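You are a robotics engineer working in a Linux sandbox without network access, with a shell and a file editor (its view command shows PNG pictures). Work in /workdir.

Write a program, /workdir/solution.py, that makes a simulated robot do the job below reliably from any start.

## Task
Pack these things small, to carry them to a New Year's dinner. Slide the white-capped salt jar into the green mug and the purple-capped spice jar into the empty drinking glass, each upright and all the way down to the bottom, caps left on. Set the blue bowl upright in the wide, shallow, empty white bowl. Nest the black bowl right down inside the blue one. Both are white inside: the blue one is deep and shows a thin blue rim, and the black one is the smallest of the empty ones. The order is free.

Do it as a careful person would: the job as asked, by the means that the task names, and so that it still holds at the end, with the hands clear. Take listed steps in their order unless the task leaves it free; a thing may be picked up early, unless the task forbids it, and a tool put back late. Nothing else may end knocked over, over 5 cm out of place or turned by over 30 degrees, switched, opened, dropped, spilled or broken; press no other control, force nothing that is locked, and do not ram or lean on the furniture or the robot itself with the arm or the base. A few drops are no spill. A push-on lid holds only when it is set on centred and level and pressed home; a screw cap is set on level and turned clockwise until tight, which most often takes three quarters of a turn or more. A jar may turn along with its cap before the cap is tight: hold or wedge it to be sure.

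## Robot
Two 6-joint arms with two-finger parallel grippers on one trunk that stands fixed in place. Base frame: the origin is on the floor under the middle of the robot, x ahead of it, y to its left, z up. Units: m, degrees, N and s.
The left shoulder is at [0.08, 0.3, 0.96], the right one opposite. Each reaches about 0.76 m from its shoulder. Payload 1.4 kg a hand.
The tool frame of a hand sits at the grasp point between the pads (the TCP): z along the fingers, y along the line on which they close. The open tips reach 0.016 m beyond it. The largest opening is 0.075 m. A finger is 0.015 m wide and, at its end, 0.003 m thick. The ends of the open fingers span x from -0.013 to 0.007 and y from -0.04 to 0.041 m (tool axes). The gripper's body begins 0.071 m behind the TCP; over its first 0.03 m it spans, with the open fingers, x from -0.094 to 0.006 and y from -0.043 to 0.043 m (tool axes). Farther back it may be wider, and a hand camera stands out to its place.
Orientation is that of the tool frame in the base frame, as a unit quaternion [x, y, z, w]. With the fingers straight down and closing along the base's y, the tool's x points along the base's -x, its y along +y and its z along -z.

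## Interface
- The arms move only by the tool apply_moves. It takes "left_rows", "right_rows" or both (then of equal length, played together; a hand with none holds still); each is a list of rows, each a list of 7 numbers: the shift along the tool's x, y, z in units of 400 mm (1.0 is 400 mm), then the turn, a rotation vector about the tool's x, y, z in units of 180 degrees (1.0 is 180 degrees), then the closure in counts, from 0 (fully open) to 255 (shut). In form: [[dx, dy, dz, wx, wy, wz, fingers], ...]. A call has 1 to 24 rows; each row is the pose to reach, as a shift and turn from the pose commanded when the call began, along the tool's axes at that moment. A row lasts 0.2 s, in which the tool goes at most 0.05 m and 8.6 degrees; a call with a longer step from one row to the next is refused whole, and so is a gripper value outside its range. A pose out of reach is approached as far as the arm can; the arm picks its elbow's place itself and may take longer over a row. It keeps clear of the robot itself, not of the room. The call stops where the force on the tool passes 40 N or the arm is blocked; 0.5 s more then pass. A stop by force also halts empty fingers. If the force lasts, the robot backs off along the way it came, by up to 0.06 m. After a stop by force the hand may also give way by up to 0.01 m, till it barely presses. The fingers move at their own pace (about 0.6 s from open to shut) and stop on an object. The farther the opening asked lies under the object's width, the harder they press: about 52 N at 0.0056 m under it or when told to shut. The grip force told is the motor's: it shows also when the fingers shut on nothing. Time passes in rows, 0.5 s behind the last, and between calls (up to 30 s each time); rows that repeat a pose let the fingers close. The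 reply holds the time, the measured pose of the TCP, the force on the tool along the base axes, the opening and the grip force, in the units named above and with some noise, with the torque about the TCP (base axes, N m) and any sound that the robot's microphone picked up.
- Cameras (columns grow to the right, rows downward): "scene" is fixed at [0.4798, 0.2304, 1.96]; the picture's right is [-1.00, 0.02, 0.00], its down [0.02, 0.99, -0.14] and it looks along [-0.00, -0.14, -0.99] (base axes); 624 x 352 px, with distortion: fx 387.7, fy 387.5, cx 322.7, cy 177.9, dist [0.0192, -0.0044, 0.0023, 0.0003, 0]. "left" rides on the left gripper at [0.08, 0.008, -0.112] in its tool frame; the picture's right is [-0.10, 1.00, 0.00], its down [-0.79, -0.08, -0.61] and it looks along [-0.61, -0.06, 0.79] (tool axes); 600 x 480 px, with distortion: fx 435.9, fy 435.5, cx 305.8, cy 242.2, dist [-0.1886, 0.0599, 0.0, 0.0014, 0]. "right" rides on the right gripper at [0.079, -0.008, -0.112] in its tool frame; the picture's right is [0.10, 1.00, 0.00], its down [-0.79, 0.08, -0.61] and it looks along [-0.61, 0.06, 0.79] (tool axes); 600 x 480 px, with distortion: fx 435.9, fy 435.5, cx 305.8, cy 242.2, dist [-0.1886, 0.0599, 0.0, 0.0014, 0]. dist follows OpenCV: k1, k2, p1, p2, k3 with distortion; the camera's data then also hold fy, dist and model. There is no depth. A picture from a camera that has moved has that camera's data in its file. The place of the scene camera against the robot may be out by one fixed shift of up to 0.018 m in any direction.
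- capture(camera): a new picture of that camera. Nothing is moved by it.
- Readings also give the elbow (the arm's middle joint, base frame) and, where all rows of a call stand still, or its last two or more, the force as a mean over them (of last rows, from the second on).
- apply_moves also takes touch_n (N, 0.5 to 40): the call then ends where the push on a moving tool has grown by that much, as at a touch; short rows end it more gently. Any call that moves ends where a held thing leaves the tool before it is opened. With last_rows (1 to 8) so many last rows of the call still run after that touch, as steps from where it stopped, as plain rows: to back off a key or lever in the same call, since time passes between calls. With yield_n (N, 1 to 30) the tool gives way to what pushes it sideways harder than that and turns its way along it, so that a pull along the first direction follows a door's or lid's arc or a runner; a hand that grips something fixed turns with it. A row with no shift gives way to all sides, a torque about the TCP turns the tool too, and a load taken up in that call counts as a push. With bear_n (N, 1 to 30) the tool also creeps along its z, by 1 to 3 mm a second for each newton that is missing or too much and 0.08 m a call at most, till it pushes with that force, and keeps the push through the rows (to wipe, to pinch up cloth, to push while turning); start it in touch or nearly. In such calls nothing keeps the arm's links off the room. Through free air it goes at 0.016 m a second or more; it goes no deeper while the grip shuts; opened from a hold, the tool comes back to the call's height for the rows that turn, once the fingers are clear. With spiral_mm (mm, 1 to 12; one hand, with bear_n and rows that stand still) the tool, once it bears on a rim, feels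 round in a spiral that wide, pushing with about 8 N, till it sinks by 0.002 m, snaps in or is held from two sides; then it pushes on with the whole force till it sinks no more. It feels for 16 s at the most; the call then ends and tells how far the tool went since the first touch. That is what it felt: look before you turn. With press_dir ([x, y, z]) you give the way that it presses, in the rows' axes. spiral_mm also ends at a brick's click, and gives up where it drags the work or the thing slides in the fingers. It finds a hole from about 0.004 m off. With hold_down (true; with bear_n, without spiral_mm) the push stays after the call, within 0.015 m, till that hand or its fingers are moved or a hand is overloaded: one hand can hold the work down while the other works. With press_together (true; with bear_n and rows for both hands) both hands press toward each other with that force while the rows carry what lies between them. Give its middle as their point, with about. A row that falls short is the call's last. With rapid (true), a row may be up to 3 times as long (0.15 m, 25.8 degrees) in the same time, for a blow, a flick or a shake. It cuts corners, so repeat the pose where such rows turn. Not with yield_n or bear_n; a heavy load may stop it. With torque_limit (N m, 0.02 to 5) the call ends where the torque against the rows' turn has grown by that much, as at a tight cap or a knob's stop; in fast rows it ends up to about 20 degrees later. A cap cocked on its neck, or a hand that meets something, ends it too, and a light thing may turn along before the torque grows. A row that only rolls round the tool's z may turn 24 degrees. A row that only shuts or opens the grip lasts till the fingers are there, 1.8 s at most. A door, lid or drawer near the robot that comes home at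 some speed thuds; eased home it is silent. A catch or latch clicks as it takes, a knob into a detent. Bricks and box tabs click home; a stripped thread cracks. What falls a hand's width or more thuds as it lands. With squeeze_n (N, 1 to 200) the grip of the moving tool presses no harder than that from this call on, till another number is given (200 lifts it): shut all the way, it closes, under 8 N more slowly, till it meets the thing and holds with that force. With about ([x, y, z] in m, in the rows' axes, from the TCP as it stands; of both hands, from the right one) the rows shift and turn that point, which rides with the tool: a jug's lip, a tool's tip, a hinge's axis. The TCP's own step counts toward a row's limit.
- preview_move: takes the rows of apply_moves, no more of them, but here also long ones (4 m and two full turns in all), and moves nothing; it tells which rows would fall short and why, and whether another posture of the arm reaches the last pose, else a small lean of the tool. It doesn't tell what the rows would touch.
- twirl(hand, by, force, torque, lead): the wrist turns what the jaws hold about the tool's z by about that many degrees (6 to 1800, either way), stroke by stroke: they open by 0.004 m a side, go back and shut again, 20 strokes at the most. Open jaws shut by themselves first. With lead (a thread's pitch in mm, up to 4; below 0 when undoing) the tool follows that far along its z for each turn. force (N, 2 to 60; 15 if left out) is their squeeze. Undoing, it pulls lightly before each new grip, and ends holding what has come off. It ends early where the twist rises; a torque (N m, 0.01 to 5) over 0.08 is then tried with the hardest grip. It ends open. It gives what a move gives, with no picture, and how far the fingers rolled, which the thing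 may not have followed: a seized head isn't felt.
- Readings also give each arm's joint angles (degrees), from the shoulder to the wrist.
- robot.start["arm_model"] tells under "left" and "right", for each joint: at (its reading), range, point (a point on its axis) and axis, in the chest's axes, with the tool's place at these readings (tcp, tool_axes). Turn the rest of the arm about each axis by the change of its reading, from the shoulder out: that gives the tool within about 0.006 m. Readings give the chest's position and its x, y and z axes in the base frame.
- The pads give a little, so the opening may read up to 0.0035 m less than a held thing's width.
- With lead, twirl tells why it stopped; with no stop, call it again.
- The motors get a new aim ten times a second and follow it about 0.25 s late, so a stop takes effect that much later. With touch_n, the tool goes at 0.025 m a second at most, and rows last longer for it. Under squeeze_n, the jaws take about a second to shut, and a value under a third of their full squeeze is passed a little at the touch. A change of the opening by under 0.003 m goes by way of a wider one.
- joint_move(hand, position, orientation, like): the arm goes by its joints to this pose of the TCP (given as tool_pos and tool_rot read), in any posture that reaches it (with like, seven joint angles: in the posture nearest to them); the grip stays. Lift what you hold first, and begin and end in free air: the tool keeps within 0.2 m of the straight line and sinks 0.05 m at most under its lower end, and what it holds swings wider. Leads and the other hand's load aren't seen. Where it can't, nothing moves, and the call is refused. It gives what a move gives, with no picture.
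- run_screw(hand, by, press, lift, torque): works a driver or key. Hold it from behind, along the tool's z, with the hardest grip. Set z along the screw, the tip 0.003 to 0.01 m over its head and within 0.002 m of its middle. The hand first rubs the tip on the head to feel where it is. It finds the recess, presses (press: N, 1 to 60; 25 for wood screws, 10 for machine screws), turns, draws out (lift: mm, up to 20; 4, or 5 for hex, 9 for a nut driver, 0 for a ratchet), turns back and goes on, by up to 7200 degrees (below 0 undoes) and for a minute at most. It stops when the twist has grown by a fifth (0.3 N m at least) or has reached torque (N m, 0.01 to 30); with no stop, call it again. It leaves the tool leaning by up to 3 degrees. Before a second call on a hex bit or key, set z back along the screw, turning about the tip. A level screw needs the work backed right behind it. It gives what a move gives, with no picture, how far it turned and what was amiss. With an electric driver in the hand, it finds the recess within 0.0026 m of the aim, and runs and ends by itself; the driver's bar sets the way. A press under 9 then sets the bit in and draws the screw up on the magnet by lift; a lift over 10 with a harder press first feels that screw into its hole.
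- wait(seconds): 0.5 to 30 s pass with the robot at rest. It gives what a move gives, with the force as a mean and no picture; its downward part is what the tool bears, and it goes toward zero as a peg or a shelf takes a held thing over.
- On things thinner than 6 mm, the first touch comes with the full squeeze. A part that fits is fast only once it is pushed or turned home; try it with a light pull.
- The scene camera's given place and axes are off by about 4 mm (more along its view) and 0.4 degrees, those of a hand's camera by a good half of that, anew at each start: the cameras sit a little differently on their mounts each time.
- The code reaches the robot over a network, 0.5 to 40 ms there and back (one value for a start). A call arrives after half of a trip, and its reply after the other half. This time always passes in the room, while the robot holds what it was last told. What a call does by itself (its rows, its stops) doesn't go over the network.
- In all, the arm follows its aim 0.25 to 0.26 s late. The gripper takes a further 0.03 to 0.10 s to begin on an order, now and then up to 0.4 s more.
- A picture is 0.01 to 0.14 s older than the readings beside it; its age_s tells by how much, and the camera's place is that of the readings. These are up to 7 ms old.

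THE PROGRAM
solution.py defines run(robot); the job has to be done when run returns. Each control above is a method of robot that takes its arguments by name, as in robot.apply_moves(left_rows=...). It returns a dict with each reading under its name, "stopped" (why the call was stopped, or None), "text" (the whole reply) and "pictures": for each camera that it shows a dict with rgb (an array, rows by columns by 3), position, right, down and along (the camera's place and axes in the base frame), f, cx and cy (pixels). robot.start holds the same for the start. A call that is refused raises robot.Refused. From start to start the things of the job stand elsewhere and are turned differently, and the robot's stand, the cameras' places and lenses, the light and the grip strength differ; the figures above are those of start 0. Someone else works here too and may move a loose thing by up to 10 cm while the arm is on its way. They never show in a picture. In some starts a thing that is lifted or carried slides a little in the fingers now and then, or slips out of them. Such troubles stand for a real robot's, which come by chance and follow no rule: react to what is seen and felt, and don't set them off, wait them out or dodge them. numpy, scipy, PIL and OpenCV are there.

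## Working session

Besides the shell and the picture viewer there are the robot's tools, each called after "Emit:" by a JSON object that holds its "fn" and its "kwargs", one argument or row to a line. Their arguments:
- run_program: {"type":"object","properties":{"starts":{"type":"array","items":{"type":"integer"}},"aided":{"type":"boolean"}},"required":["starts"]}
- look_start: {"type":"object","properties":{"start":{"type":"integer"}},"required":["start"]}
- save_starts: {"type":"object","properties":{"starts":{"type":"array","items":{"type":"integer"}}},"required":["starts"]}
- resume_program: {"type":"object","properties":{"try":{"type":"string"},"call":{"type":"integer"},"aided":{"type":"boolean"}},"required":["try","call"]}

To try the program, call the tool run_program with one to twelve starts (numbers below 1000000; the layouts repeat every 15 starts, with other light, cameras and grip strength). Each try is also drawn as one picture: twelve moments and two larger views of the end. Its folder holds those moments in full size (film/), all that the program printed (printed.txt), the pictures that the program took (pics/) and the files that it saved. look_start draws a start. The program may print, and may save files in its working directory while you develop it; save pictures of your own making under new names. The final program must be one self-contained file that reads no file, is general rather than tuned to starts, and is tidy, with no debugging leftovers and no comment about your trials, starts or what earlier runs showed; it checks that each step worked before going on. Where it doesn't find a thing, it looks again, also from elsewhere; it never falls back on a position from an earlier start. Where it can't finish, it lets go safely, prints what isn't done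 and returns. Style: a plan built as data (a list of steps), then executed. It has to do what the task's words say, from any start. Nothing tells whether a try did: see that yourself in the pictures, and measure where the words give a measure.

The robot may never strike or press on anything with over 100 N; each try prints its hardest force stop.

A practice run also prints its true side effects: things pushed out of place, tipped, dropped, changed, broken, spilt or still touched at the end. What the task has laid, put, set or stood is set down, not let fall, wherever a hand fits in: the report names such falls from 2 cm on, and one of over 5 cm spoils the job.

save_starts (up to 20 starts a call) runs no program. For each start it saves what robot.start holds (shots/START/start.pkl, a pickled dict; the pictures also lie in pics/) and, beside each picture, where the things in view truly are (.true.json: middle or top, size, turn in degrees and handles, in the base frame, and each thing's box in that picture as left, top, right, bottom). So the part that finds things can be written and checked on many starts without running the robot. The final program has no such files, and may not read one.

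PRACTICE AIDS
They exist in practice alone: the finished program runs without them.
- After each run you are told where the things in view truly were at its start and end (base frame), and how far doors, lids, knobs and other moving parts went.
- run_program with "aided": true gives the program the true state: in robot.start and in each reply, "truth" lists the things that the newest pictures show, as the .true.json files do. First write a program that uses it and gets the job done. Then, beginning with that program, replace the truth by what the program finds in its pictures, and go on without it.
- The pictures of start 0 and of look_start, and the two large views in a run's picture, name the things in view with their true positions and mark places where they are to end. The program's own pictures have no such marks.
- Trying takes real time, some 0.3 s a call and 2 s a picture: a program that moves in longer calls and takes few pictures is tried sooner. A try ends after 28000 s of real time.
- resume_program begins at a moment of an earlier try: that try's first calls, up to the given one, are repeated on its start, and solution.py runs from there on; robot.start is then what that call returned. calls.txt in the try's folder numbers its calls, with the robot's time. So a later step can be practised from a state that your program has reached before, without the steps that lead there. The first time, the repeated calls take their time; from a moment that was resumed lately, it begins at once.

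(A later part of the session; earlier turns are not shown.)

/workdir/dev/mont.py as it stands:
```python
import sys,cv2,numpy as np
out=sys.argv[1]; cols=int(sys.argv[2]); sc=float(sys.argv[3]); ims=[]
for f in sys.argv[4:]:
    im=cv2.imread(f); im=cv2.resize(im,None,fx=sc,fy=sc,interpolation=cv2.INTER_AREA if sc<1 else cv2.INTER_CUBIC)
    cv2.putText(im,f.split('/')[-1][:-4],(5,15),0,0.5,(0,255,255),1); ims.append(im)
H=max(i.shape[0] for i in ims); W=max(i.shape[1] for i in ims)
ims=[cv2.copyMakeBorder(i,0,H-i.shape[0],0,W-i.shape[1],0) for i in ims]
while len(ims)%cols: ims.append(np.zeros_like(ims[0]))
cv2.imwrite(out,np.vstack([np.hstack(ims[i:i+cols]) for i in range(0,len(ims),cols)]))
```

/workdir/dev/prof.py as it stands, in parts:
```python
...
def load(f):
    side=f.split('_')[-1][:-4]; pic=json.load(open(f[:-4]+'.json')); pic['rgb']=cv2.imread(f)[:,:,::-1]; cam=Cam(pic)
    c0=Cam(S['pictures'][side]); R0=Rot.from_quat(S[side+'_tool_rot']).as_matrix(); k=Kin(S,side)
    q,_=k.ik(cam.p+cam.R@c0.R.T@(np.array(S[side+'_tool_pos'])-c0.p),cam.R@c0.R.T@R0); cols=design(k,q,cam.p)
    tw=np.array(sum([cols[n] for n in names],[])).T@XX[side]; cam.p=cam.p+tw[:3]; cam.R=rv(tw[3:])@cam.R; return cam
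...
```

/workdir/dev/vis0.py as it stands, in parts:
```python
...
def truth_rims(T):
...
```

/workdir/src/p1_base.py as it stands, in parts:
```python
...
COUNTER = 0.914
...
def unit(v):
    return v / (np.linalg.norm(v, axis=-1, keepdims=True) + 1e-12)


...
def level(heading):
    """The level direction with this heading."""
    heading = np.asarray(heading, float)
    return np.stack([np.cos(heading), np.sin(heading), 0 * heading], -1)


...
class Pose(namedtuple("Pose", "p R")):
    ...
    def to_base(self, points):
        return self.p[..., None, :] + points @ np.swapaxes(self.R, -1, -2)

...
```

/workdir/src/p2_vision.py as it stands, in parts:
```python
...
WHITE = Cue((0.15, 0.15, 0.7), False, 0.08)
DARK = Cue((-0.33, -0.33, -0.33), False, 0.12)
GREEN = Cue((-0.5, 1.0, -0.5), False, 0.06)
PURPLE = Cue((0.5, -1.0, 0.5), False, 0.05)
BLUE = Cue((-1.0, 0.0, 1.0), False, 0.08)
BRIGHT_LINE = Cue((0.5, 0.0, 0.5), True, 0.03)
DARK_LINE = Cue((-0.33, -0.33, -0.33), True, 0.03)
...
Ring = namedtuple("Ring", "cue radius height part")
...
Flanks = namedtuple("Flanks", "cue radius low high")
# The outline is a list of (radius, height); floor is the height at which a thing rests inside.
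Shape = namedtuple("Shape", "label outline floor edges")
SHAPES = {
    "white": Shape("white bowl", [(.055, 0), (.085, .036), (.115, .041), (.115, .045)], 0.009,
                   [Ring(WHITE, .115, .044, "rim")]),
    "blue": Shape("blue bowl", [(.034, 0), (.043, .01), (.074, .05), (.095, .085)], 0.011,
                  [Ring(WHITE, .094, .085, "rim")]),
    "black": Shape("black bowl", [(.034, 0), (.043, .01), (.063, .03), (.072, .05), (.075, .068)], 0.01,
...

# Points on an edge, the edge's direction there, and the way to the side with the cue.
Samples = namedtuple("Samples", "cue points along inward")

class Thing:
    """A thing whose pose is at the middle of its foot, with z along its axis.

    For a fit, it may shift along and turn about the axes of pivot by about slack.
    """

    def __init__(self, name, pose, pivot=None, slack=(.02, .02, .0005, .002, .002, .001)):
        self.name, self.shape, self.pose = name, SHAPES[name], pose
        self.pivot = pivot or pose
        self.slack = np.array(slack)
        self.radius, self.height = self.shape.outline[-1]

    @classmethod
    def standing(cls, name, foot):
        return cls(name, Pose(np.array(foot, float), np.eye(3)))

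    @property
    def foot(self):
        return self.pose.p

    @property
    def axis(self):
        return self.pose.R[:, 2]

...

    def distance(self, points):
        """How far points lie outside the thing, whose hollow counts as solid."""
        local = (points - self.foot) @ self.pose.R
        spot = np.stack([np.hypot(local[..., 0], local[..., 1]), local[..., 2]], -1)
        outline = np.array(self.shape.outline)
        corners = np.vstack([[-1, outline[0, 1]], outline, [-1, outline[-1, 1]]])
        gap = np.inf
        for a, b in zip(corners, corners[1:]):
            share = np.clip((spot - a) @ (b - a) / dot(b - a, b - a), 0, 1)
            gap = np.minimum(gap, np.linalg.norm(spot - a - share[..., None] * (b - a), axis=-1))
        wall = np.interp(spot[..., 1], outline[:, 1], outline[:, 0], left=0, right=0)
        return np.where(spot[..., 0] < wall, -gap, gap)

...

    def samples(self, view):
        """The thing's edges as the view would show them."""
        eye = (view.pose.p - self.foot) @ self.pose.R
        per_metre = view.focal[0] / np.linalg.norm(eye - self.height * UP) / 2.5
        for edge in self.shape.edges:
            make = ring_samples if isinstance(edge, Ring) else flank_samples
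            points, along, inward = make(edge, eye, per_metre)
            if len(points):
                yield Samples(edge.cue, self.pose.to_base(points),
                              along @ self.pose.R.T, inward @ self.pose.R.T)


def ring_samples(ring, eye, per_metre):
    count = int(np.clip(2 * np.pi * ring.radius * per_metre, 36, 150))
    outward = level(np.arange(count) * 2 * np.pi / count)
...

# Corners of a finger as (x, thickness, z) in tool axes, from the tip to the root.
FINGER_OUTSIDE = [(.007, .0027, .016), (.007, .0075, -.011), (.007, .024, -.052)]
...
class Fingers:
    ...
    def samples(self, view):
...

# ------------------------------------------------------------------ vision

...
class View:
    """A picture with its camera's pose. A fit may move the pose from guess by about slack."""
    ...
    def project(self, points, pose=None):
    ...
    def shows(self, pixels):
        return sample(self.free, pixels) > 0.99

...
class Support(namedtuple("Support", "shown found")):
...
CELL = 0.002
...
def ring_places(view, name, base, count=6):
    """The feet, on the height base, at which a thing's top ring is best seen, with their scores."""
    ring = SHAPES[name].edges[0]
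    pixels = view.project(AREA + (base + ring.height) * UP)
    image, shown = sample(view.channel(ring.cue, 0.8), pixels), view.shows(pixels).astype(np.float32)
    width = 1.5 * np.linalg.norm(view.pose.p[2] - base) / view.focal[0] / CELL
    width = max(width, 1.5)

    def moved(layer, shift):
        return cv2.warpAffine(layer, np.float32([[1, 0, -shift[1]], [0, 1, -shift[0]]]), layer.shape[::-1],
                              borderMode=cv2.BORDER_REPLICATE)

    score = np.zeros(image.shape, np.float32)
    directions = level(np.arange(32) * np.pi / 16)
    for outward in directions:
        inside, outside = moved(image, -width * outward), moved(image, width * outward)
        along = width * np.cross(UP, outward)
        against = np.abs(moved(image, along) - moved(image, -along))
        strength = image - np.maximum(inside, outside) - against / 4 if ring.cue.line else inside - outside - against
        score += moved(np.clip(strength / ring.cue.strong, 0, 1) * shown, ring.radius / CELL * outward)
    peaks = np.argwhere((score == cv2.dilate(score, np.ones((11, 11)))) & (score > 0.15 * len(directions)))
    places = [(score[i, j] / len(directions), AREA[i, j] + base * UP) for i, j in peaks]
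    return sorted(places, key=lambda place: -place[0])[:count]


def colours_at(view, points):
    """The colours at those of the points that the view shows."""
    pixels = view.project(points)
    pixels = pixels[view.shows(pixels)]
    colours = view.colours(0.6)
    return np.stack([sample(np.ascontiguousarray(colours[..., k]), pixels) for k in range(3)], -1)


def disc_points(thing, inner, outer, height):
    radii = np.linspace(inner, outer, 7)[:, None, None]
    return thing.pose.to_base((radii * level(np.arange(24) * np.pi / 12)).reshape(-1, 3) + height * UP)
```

View /workdir/view/m.png

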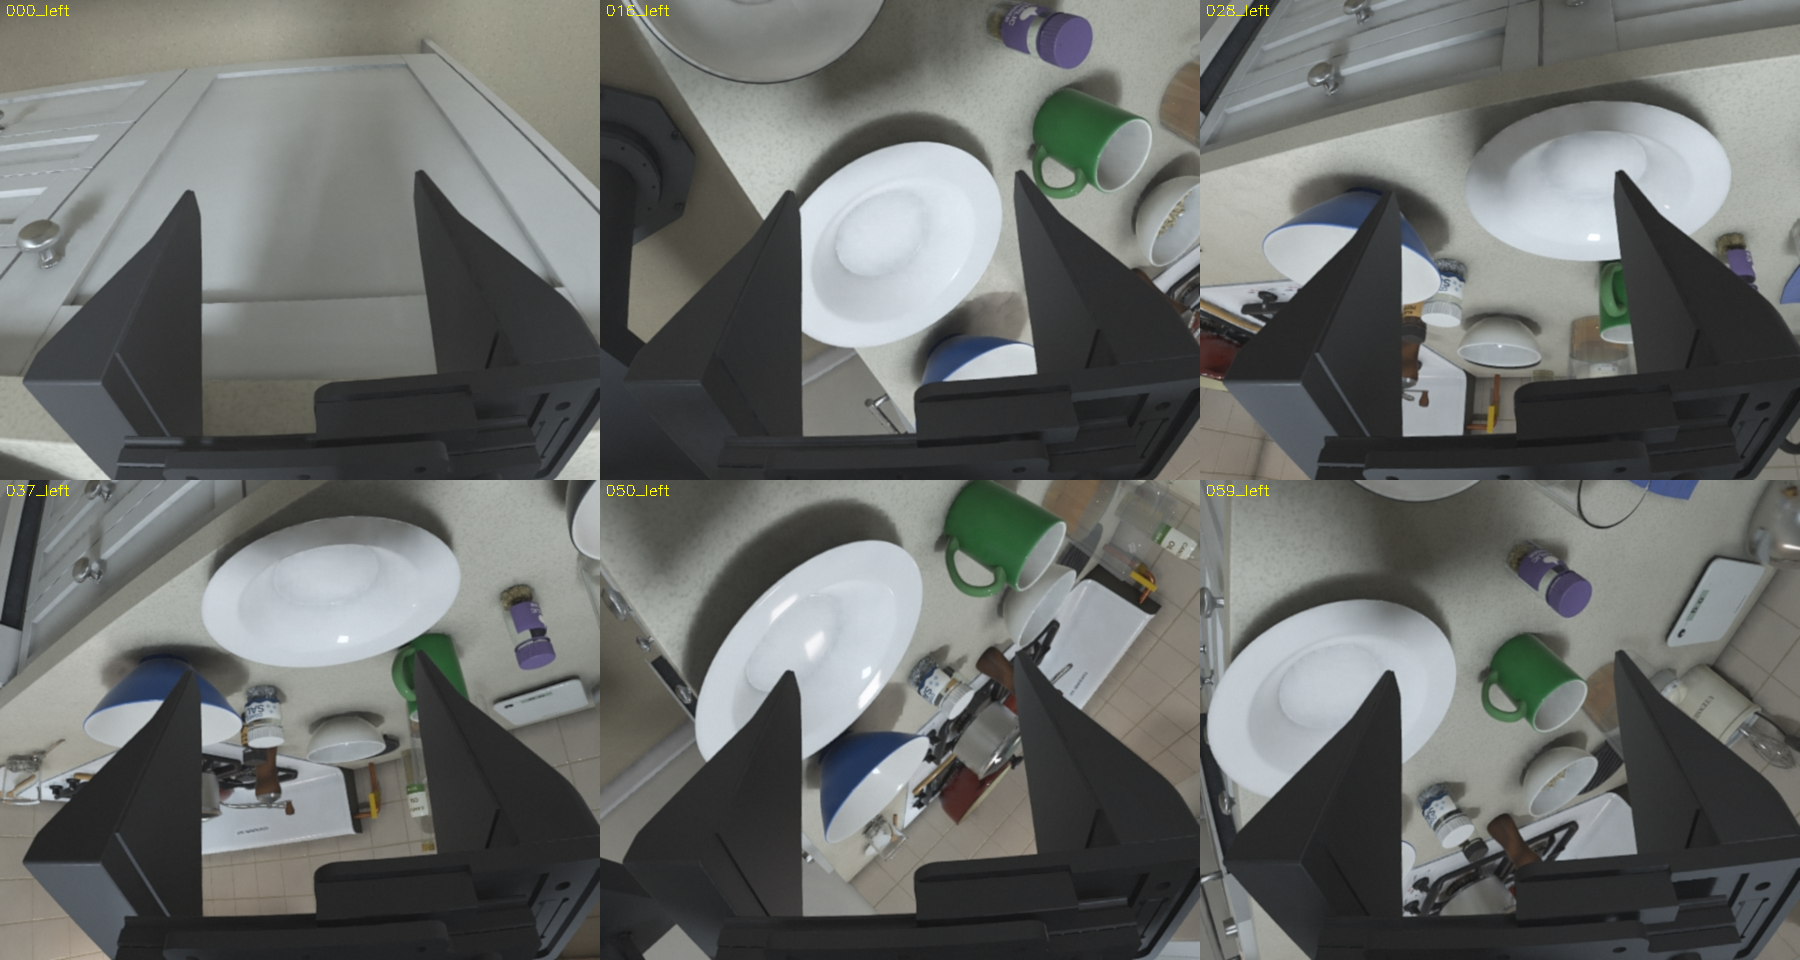

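```bash
cd /workdir && python3 - <<'E'
import re
s=open('src/p2_vision.py').read()
s=s.replace('''        score += moved(np.clip(strength / ring.cue.strong, 0, 1) * shown, ring.radius / CELL * outward)
    peaks = np.argwhere((score == cv2.dilate(score, np.ones((11, 11)))) & (score > 0.15 * len(directions)))''','''        strength = np.maximum(strength, 0) * shown
        score += moved(strength / (strength + ring.cue.strong / 2), ring.radius / CELL * outward)
    peaks = np.argwhere((score == cv2.dilate(score, np.ones((11, 11)))) & (score > 0.15 * len(directions)))''')
open('src/p2_vision.py','w').write(s)
E
cat > dev/t_det.py <<'E'
import sys,pickle,json,time
sys.path.insert(0,'/workdir/dev')
from vis0 import truth_rims
exec(open('/workdir/src/p1_base.py').read()+open('/workdir/src/p2_vision.py').read())
np.set_printoptions(linewidth=220,suppress=True,precision=2)
res={k:([],[]) for k in SHAPES if k not in('handle','pepper')}
for s in range(20):
    S=pickle.load(open(f'/workdir/shots/{s}/start.pkl','rb')); rims=truth_rims(json.load(open(f'/workdir/shots/{s}/pics/000_scene.true.json'))['things']); v=View(S['pictures']['scene'])
    for k in res:
        for sc,p in ring_places(v,k,COUNTER,8):
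            t=Thing.standing(k,p); r=t.radius
            ins=colours_at(v,disc_points(t,0,0.7*r,t.height*(0.97 if k!='glass' else 0.7))); out=colours_at(v,disc_points(t,1.3*r,1.3*r+0.03,t.height*.5))
            if len(ins)<5 or len(out)<5: continue
            a=np.median(ins,0); b=np.percentile(out,60,axis=0); c=a/b
            true=np.hypot(*(p-rims[k][0])[:2])<0.03
            if not true and any(np.hypot(*(p-rims[o][0])[:2])<rims[o][1] for o in('white','blue','black')): continue
            res[k][0 if true else 1].append([sc,c.mean(),(c[2]-c[0])/c.mean(),(c[1]-(c[0]+c[2])/2)/c.mean(),ins.mean(1).std()/a.mean(),p[0],p[1],s])
for k in res:
    a,b=map(np.array,res[k]); print(k,len(a),'true min',a.min(0)[:5],'max',a.max(0)[:5])
    b=b[np.argsort(-b[:,0])]; b=b[b[:,0]>a[:,0].min()*0.8]; print(b[:9] if len(b) else '')
E
python3 dev/t_det.py
```

```text
white 22 true min [ 0.35  1.17  0.08 -0.04  0.04] max [ 0.92  1.26  0.18 -0.02  0.07]
[[ 0.39  1.51  0.17 -0.02  0.15  0.53  0.55 16.  ]
 [ 0.38  0.84 -0.14  0.01  0.16  0.88 -0.06  6.  ]
 [ 0.37  0.68  0.1  -0.03  0.3   0.85 -0.41  1.  ]
 [ 0.37  1.1  -0.04  0.02  0.3   0.53  0.48  7.  ]
 [ 0.36  1.34 -0.12  0.04  0.06  0.72  0.53 17.  ]
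 [ 0.36  0.73  0.09  0.05  0.29  0.9  -0.64 19.  ]
 [ 0.36  1.34 -0.16  0.11  0.14  0.6   0.37  3.  ]
 [ 0.36  1.36 -0.15  0.05  0.14  0.77  0.47 10.  ]
 [ 0.36  1.04 -0.02  0.01  0.17  1.   -0.49 10.  ]]
blue 20 true min [ 0.6   1.04  0.04 -0.02  0.04] max [ 0.89  1.22  0.07 -0.01  0.2 ]

black 20 true min [ 0.52  1.02  0.01 -0.03  0.04] max [ 0.91  1.39  0.12 -0.    0.19]
[[ 0.5   1.43  0.24 -0.05  0.18  0.24  0.44 18.  ]
 [ 0.5   0.89 -0.02  0.01  0.16  0.86 -0.54 19.  ]
 [ 0.49  0.77 -0.16  0.03  0.12  0.9  -0.08  1.  ]
 [ 0.49  1.68  0.27 -0.04  0.13  0.24  0.44  9.  ]
 [ 0.49  1.99  0.16 -0.06  0.18  0.27 -0.41  5.  ]
 [ 0.49  0.77 -0.15  0.03  0.13  0.89 -0.18 18.  ]
 [ 0.49  1.44  0.26 -0.06  0.18  0.25  0.45  3.  ]
 [ 0.48  1.78  0.24 -0.04  0.12  0.26  0.45 10.  ]
 [ 0.48  0.81 -0.13  0.03  0.14  0.89 -0.13  0.  ]]
mug 20 true min [ 0.34  0.38 -0.07 -0.03  0.19] max [0.51 0.85 0.07 0.02 0.46]
[[ 0.28  0.82 -0.16  0.03  0.13  0.85 -0.29 12.  ]]
glass 20 true min [ 0.44  0.75 -0.04 -0.01  0.05] max [0.71 0.98 0.   0.02 0.15]
[[ 0.36  0.9   0.05 -0.01  0.17  0.75  0.02  8.  ]
 [ 0.36  0.81  0.07 -0.03  0.18  0.77  0.11  5.  ]]
salt 20 true min [ 0.82  1.2   0.07 -0.04  0.  ] max [ 0.91  1.46  0.13 -0.03  0.01]
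[[ 0.67  1.23  0.01 -0.    0.07  0.71 -0.4   5.  ]
 [ 0.67  1.73  0.12 -0.03  0.22  0.46  0.66  3.  ]]
spice 22 true min [ 0.44  0.43  0.18 -0.27  0.01] max [ 0.84  0.71  0.38 -0.17  0.3 ]
[[ 0.45  0.54  0.15 -0.14  0.21  0.66  0.1   9.  ]
 [ 0.45  0.5   0.2  -0.18  0.17  0.69  0.1  17.  ]
 [ 0.44  0.49  0.15 -0.16  0.24  0.66  0.16 18.  ]
 [ 0.37  2.63  0.25 -0.05  0.24  0.43  0.58 10.  ]
 [ 0.36  0.5  -0.05 -0.02  0.19  0.73  0.01  3.  ]
 [ 0.35  0.65  0.02 -0.18  0.23  0.74 -0.08 13.  ]
 [ 0.35  0.57  0.87 -0.24  0.02  0.7   0.3  12.  ]
 [ 0.35  0.35  0.06 -0.03  0.04  0.72 -0.36  2.  ]
 [ 0.35  0.61  0.89 -0.23  0.02  0.7   0.3   8.  ]]
```

```bash
cd /workdir && python3 dev/mont.py view/m.png 3 1 runs/005_start0/pics/0{13,18,24,31,36}*.png runs/004_start0/pics/011_scene.png; python3 -c "
import pickle,numpy as np
S=pickle.load(open('shots/0/start.pkl','rb'))
print([k for k in S]); print(S['arm_model']['left']['range']); print({k:v for k,v in S['pictures']['left'].items() if k!='rgb'})
"; head -c 1500 runs/005_start0/calls.txt
```

```text
['stopped', 'text', 'clock', 'left_tool_pos', 'left_tool_rot', 'left_contact_force', 'left_moment', 'left_grip_width', 'left_gripper_force', 'left_joint angles', 'left_elbow', 'right_tool_pos', 'right_tool_rot', 'right_contact_force', 'right_moment', 'right_grip_width', 'right_gripper_force', 'right_joint angles', 'right_elbow', 'chest position', 'chest axes', 'pictures', 'arm_model']
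[[-148.0, 173.0], [-88.0, 118.0], [0.0, 0.0], [2.0, 175.0], [-88.0, 88.0], [2.0, 178.0], [-118.0, 118.0]]
{'position': array([0.2269, 0.3094, 0.996 ]), 'right': array([ 0.097 ,  0.9952, -0.006 ]), 'down': array([ 0.7829, -0.0726,  0.618 ]), 'along': array([ 0.6146, -0.0647, -0.7862]), 'f': 435.9, 'cx': 305.8, 'cy': 242.2, 'fy': 435.5, 'dist': array([-0.1886,  0.0599,  0.    ,  0.0014,  0.    ]), 'model': 'radial', 'age_s': 0.047}
1 1.0 s apply_moves
2 2.3 s apply_moves
3 4.0 s apply_moves
4 5.9 s apply_moves
5 6.8 s apply_moves
6 8.2 s apply_moves
7 9.8 s apply_moves
8 11.8 s apply_moves
9 13.7 s apply_moves
10 15.3 s apply_moves
11 15.3 s capture
12 16.7 s apply_moves
13 19.0 s apply_moves
14 20.6 s apply_moves
15 20.6 s capture
16 21.9 s apply_moves
17 25.3 s apply_moves
18 28.0 s apply_moves
19 29.6 s apply_moves
20 29.6 s capture
21 30.9 s apply_moves
22 33.8 s apply_moves
23 36.1 s apply_moves
24 38.1 s apply_moves
25 38.1 s capture
26 39.8 s apply_moves
27 40.8 s apply_moves
28 42.7 s apply_moves
29 42.8 s capture
30 44.5 s apply_moves
31 45.6 s apply_moves
```

View /workdir/view/m.png

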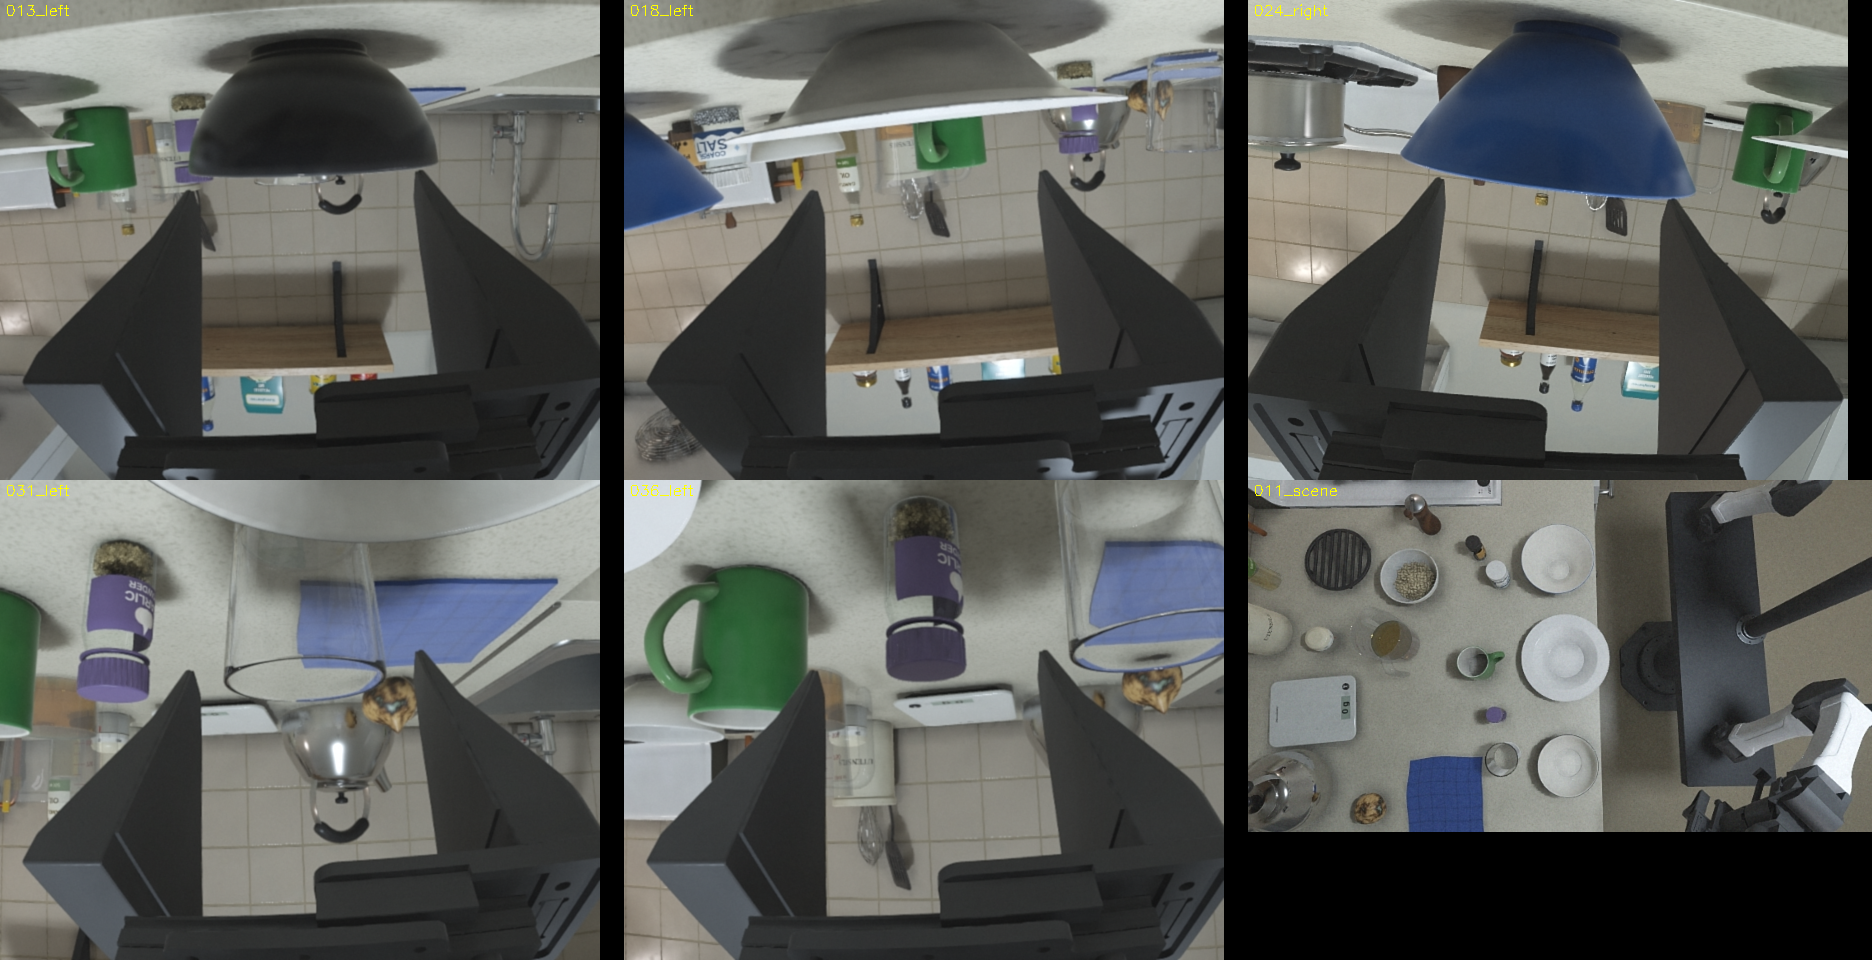

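```bash
cd /workdir
python3 - <<'E'
s=open('src/p2_vision.py').read()
a=s.index('# The outline is a list of'); b=s.index('# Points on an edge')
s=s[:a]+'''# The outline is a list of (radius, height). Floor is the height at which a thing rests inside, or
# None for a closed one. From above, the first edge scores at least score, and the brightness inside
# it, against that around it, lies in the range shade.
Shape = namedtuple("Shape", "label outline floor score shade edges")

SHAPES = {
    "white": Shape("white bowl", [(.055, 0), (.085, .036), (.115, .041), (.115, .045)], .009, .55, (.9, 2),
                   [Ring(WHITE, .115, .044, "rim")]),
    "blue": Shape("blue bowl", [(.034, 0), (.043, .01), (.074, .05), (.095, .085)], .011, .5, (.8, 2),
                  [Ring(WHITE, .094, .085, "rim")]),
    "black": Shape("black bowl", [(.034, 0), (.043, .01), (.063, .03), (.072, .05), (.075, .068)],
                   .01, .5, (.92, 2), [Ring(WHITE, .073, .068, "rim")]),
    "mug": Shape("green mug", [(.04, 0), (.04, .095)], .007, .28, (.2, 1.5),
                 [Ring(BRIGHT_LINE, .0375, .095, "rim"), Ring(GREEN, .0395, .094, "under"),
                  Flanks(GREEN, .04, .012, .09), Ring(GREEN, .039, .002, "over")]),
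    "glass": Shape("drinking glass", [(.036, 0), (.04, .092)], .012, .38, (.5, 1.1),
                   [Ring(DARK_LINE, .039, .091, "rim")]),
    "salt": Shape("salt jar", [(.027, 0), (.027, .083)], None, .65, (1.0, 3),
                  [Ring(WHITE, .0265, .083, "lid"), Flanks(WHITE, .0265, .068, .081),
                   Flanks(WHITE, .027, .032, .052), Flanks(BLUE, .027, .024, .029),
                   Ring(BLUE, .027, .0235, "over")]),
    "spice": Shape("spice jar", [(.02, 0), (.02, .089)], None, .55, (.3, 1.0),
                   [Ring(PURPLE, .0195, .089, "lid"), Flanks(PURPLE, .0195, .074, .087),
                    Ring(PURPLE, .0195, .073, "over"), Flanks(PURPLE, .02, .026, .052),
                    Ring(PURPLE, .02, .024, "over")]),
    "pepper": Shape("pepper jar", [(.02, 0), (.02, .089)], None, .6, (0, .45),
                    [Ring(DARK, .0195, .089, "lid")]),
    "handle": Shape("mug handle", [(.016, .02), (.016, .086)], None, 0, (0, 0), []),
}

'''+s[b:]
a=s.index('class Thing:'); b=s.index('    @classmethod')
s=s[:a]+'''# How far a fit may shift a thing along, and turn it about, the axes of its pivot.
ON_COUNTER = (.02, .02, .0005, .002, .002, .001)
SETTLED = (.002, .002, .0005, .002, .002, .001)
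IN_CONTAINER = (.02, .02, .001, .02, .02, .001)


class Thing:
    """A thing whose pose is at the middle of its foot, with z along its axis."""

    def __init__(self, name, pose):
        self.name, self.shape, self.pose = name, SHAPES[name], pose
        self.radius, self.height = self.shape.outline[-1]
        self.is_jar = self.shape.floor is None

'''+s[b:]
a=s.index('    def distance(self, points):'); b=s.index('    def samples(self, view):')
s=s[:a]+'''    def section(self, points):
        """The points as (radius, height) about the thing's axis, and the wall's radius at each."""
        local = (points - self.foot) @ self.pose.R
        radii, heights = np.array(self.shape.outline).T
        wall = np.interp(local[..., 2], heights, radii, left=0, right=0)
        return np.stack([np.hypot(local[..., 0], local[..., 1]), local[..., 2]], -1), wall

    def distance(self, points):
        """How far points lie outside the thing, whose hollow counts as solid."""
        spot, wall = self.section(points)
        outline = np.array(self.shape.outline)
        corners = np.vstack([[-1, outline[0, 1]], outline, [-1, outline[-1, 1]]])
        gap = np.inf
        for a, b in zip(corners, corners[1:]):
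            share = np.clip((spot - a) @ (b - a) / dot(b - a, b - a), 0, 1)
            gap = np.minimum(gap, np.linalg.norm(spot - a - share[..., None] * (b - a), axis=-1))
        return np.where(spot[..., 0] < wall, -gap, gap)

    def hides(self, points, eye):
        """Which of the points the thing hides from the eye."""
        steps = np.minimum(np.arange(0.002, 0.2, 0.006), np.linalg.norm(eye - points, axis=-1).min())
        spot, wall = self.section(points[:, None] + steps[:, None] * unit(eye - points)[:, None])
        inside = spot[..., 0] < wall
        return inside.any(1) & (self.is_jar | (~inside & (wall > 0)).any(1))

    def skin(self):
        """Points on the outside, in the thing's own axes."""
        around = level(np.arange(16) * np.pi / 8)
        return np.vstack([radius * around + height * UP for radius, height in self.shape.outline])

'''+s[b:]
s=s.replace('''        for edge in self.shape.edges:
            make = ring_samples if isinstance(edge, Ring) else flank_samples
            points, along, inward = make(edge, eye, per_metre)
            if len(points):
                yield Samples(edge.cue, self.pose.to_base(points),
                              along @ self.pose.R.T, inward @ self.pose.R.T)
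''','''        for edge in self.shape.edges:
            make = ring_samples if isinstance(edge, Ring) else flank_samples
            points, along, inward = make(edge, eye, per_metre)
            points = self.pose.to_base(points)
            seen = view.shows(view.project(points))
            for other in view.solids:
                if other.name != self.name and seen.any():
                    seen &= ~other.hides(points, view.pose.p)
            yield Samples(edge.cue, points[seen], along[seen] @ self.pose.R.T, inward[seen] @ self.pose.R.T)
''')
a=s.index('# Corners of a finger as'); b=s.index('# ------------------------------------------------------------------ vision')
s=s[:a]+s[b:]
open('src/p2_vision.py','w').write(s)
E
grep -n "def \|^class " src/p2_vision.py
```

```text
58:class Thing:
61:    def __init__(self, name, pose):
67:    def standing(cls, name, foot):
71:    def foot(self):
75:    def axis(self):
79:    def top(self):
83:    def tilt(self):
86:    def section(self, points):
93:    def distance(self, points):
104:    def hides(self, points, eye):
111:    def skin(self):
116:    def samples(self, view):
131:def ring_samples(ring, eye, per_metre):
147:def flank_samples(flanks, eye, per_metre):
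158:def sample(image, pixels):
167:class View:
170:    def __init__(self, picture):
183:    def project(self, points, pose=None):
195:    def hide(self, points, margin=4):
201:    def shows(self, pixels):
204:    def colours(self, blur):
211:    def channel(self, cue, blur):
216:    def edge_pixels(self, edge):
224:    def response(self, cue, pixels, normals, blur):
235:    def edge_offsets(self, cue, pixels, normals, reach):
249:    def match(self, things, blur, shifts=np.zeros((1, 2))):
262:class Support(namedtuple("Support", "shown found")):
263:    def good(self, count=14, share=0.45):
267:def fit(views, things, reaches, view_spread=None):
298:def edge_equations(views, things, state, reach):
321:def shift_grid(reach, step):
326:def aim_roughly(view, things):
342:def ring_places(view, name, base, count=6):
350:    def moved(layer, shift):
368:def colours_at(view, points):
376:def disc_points(thing, inner, outer, height):
```

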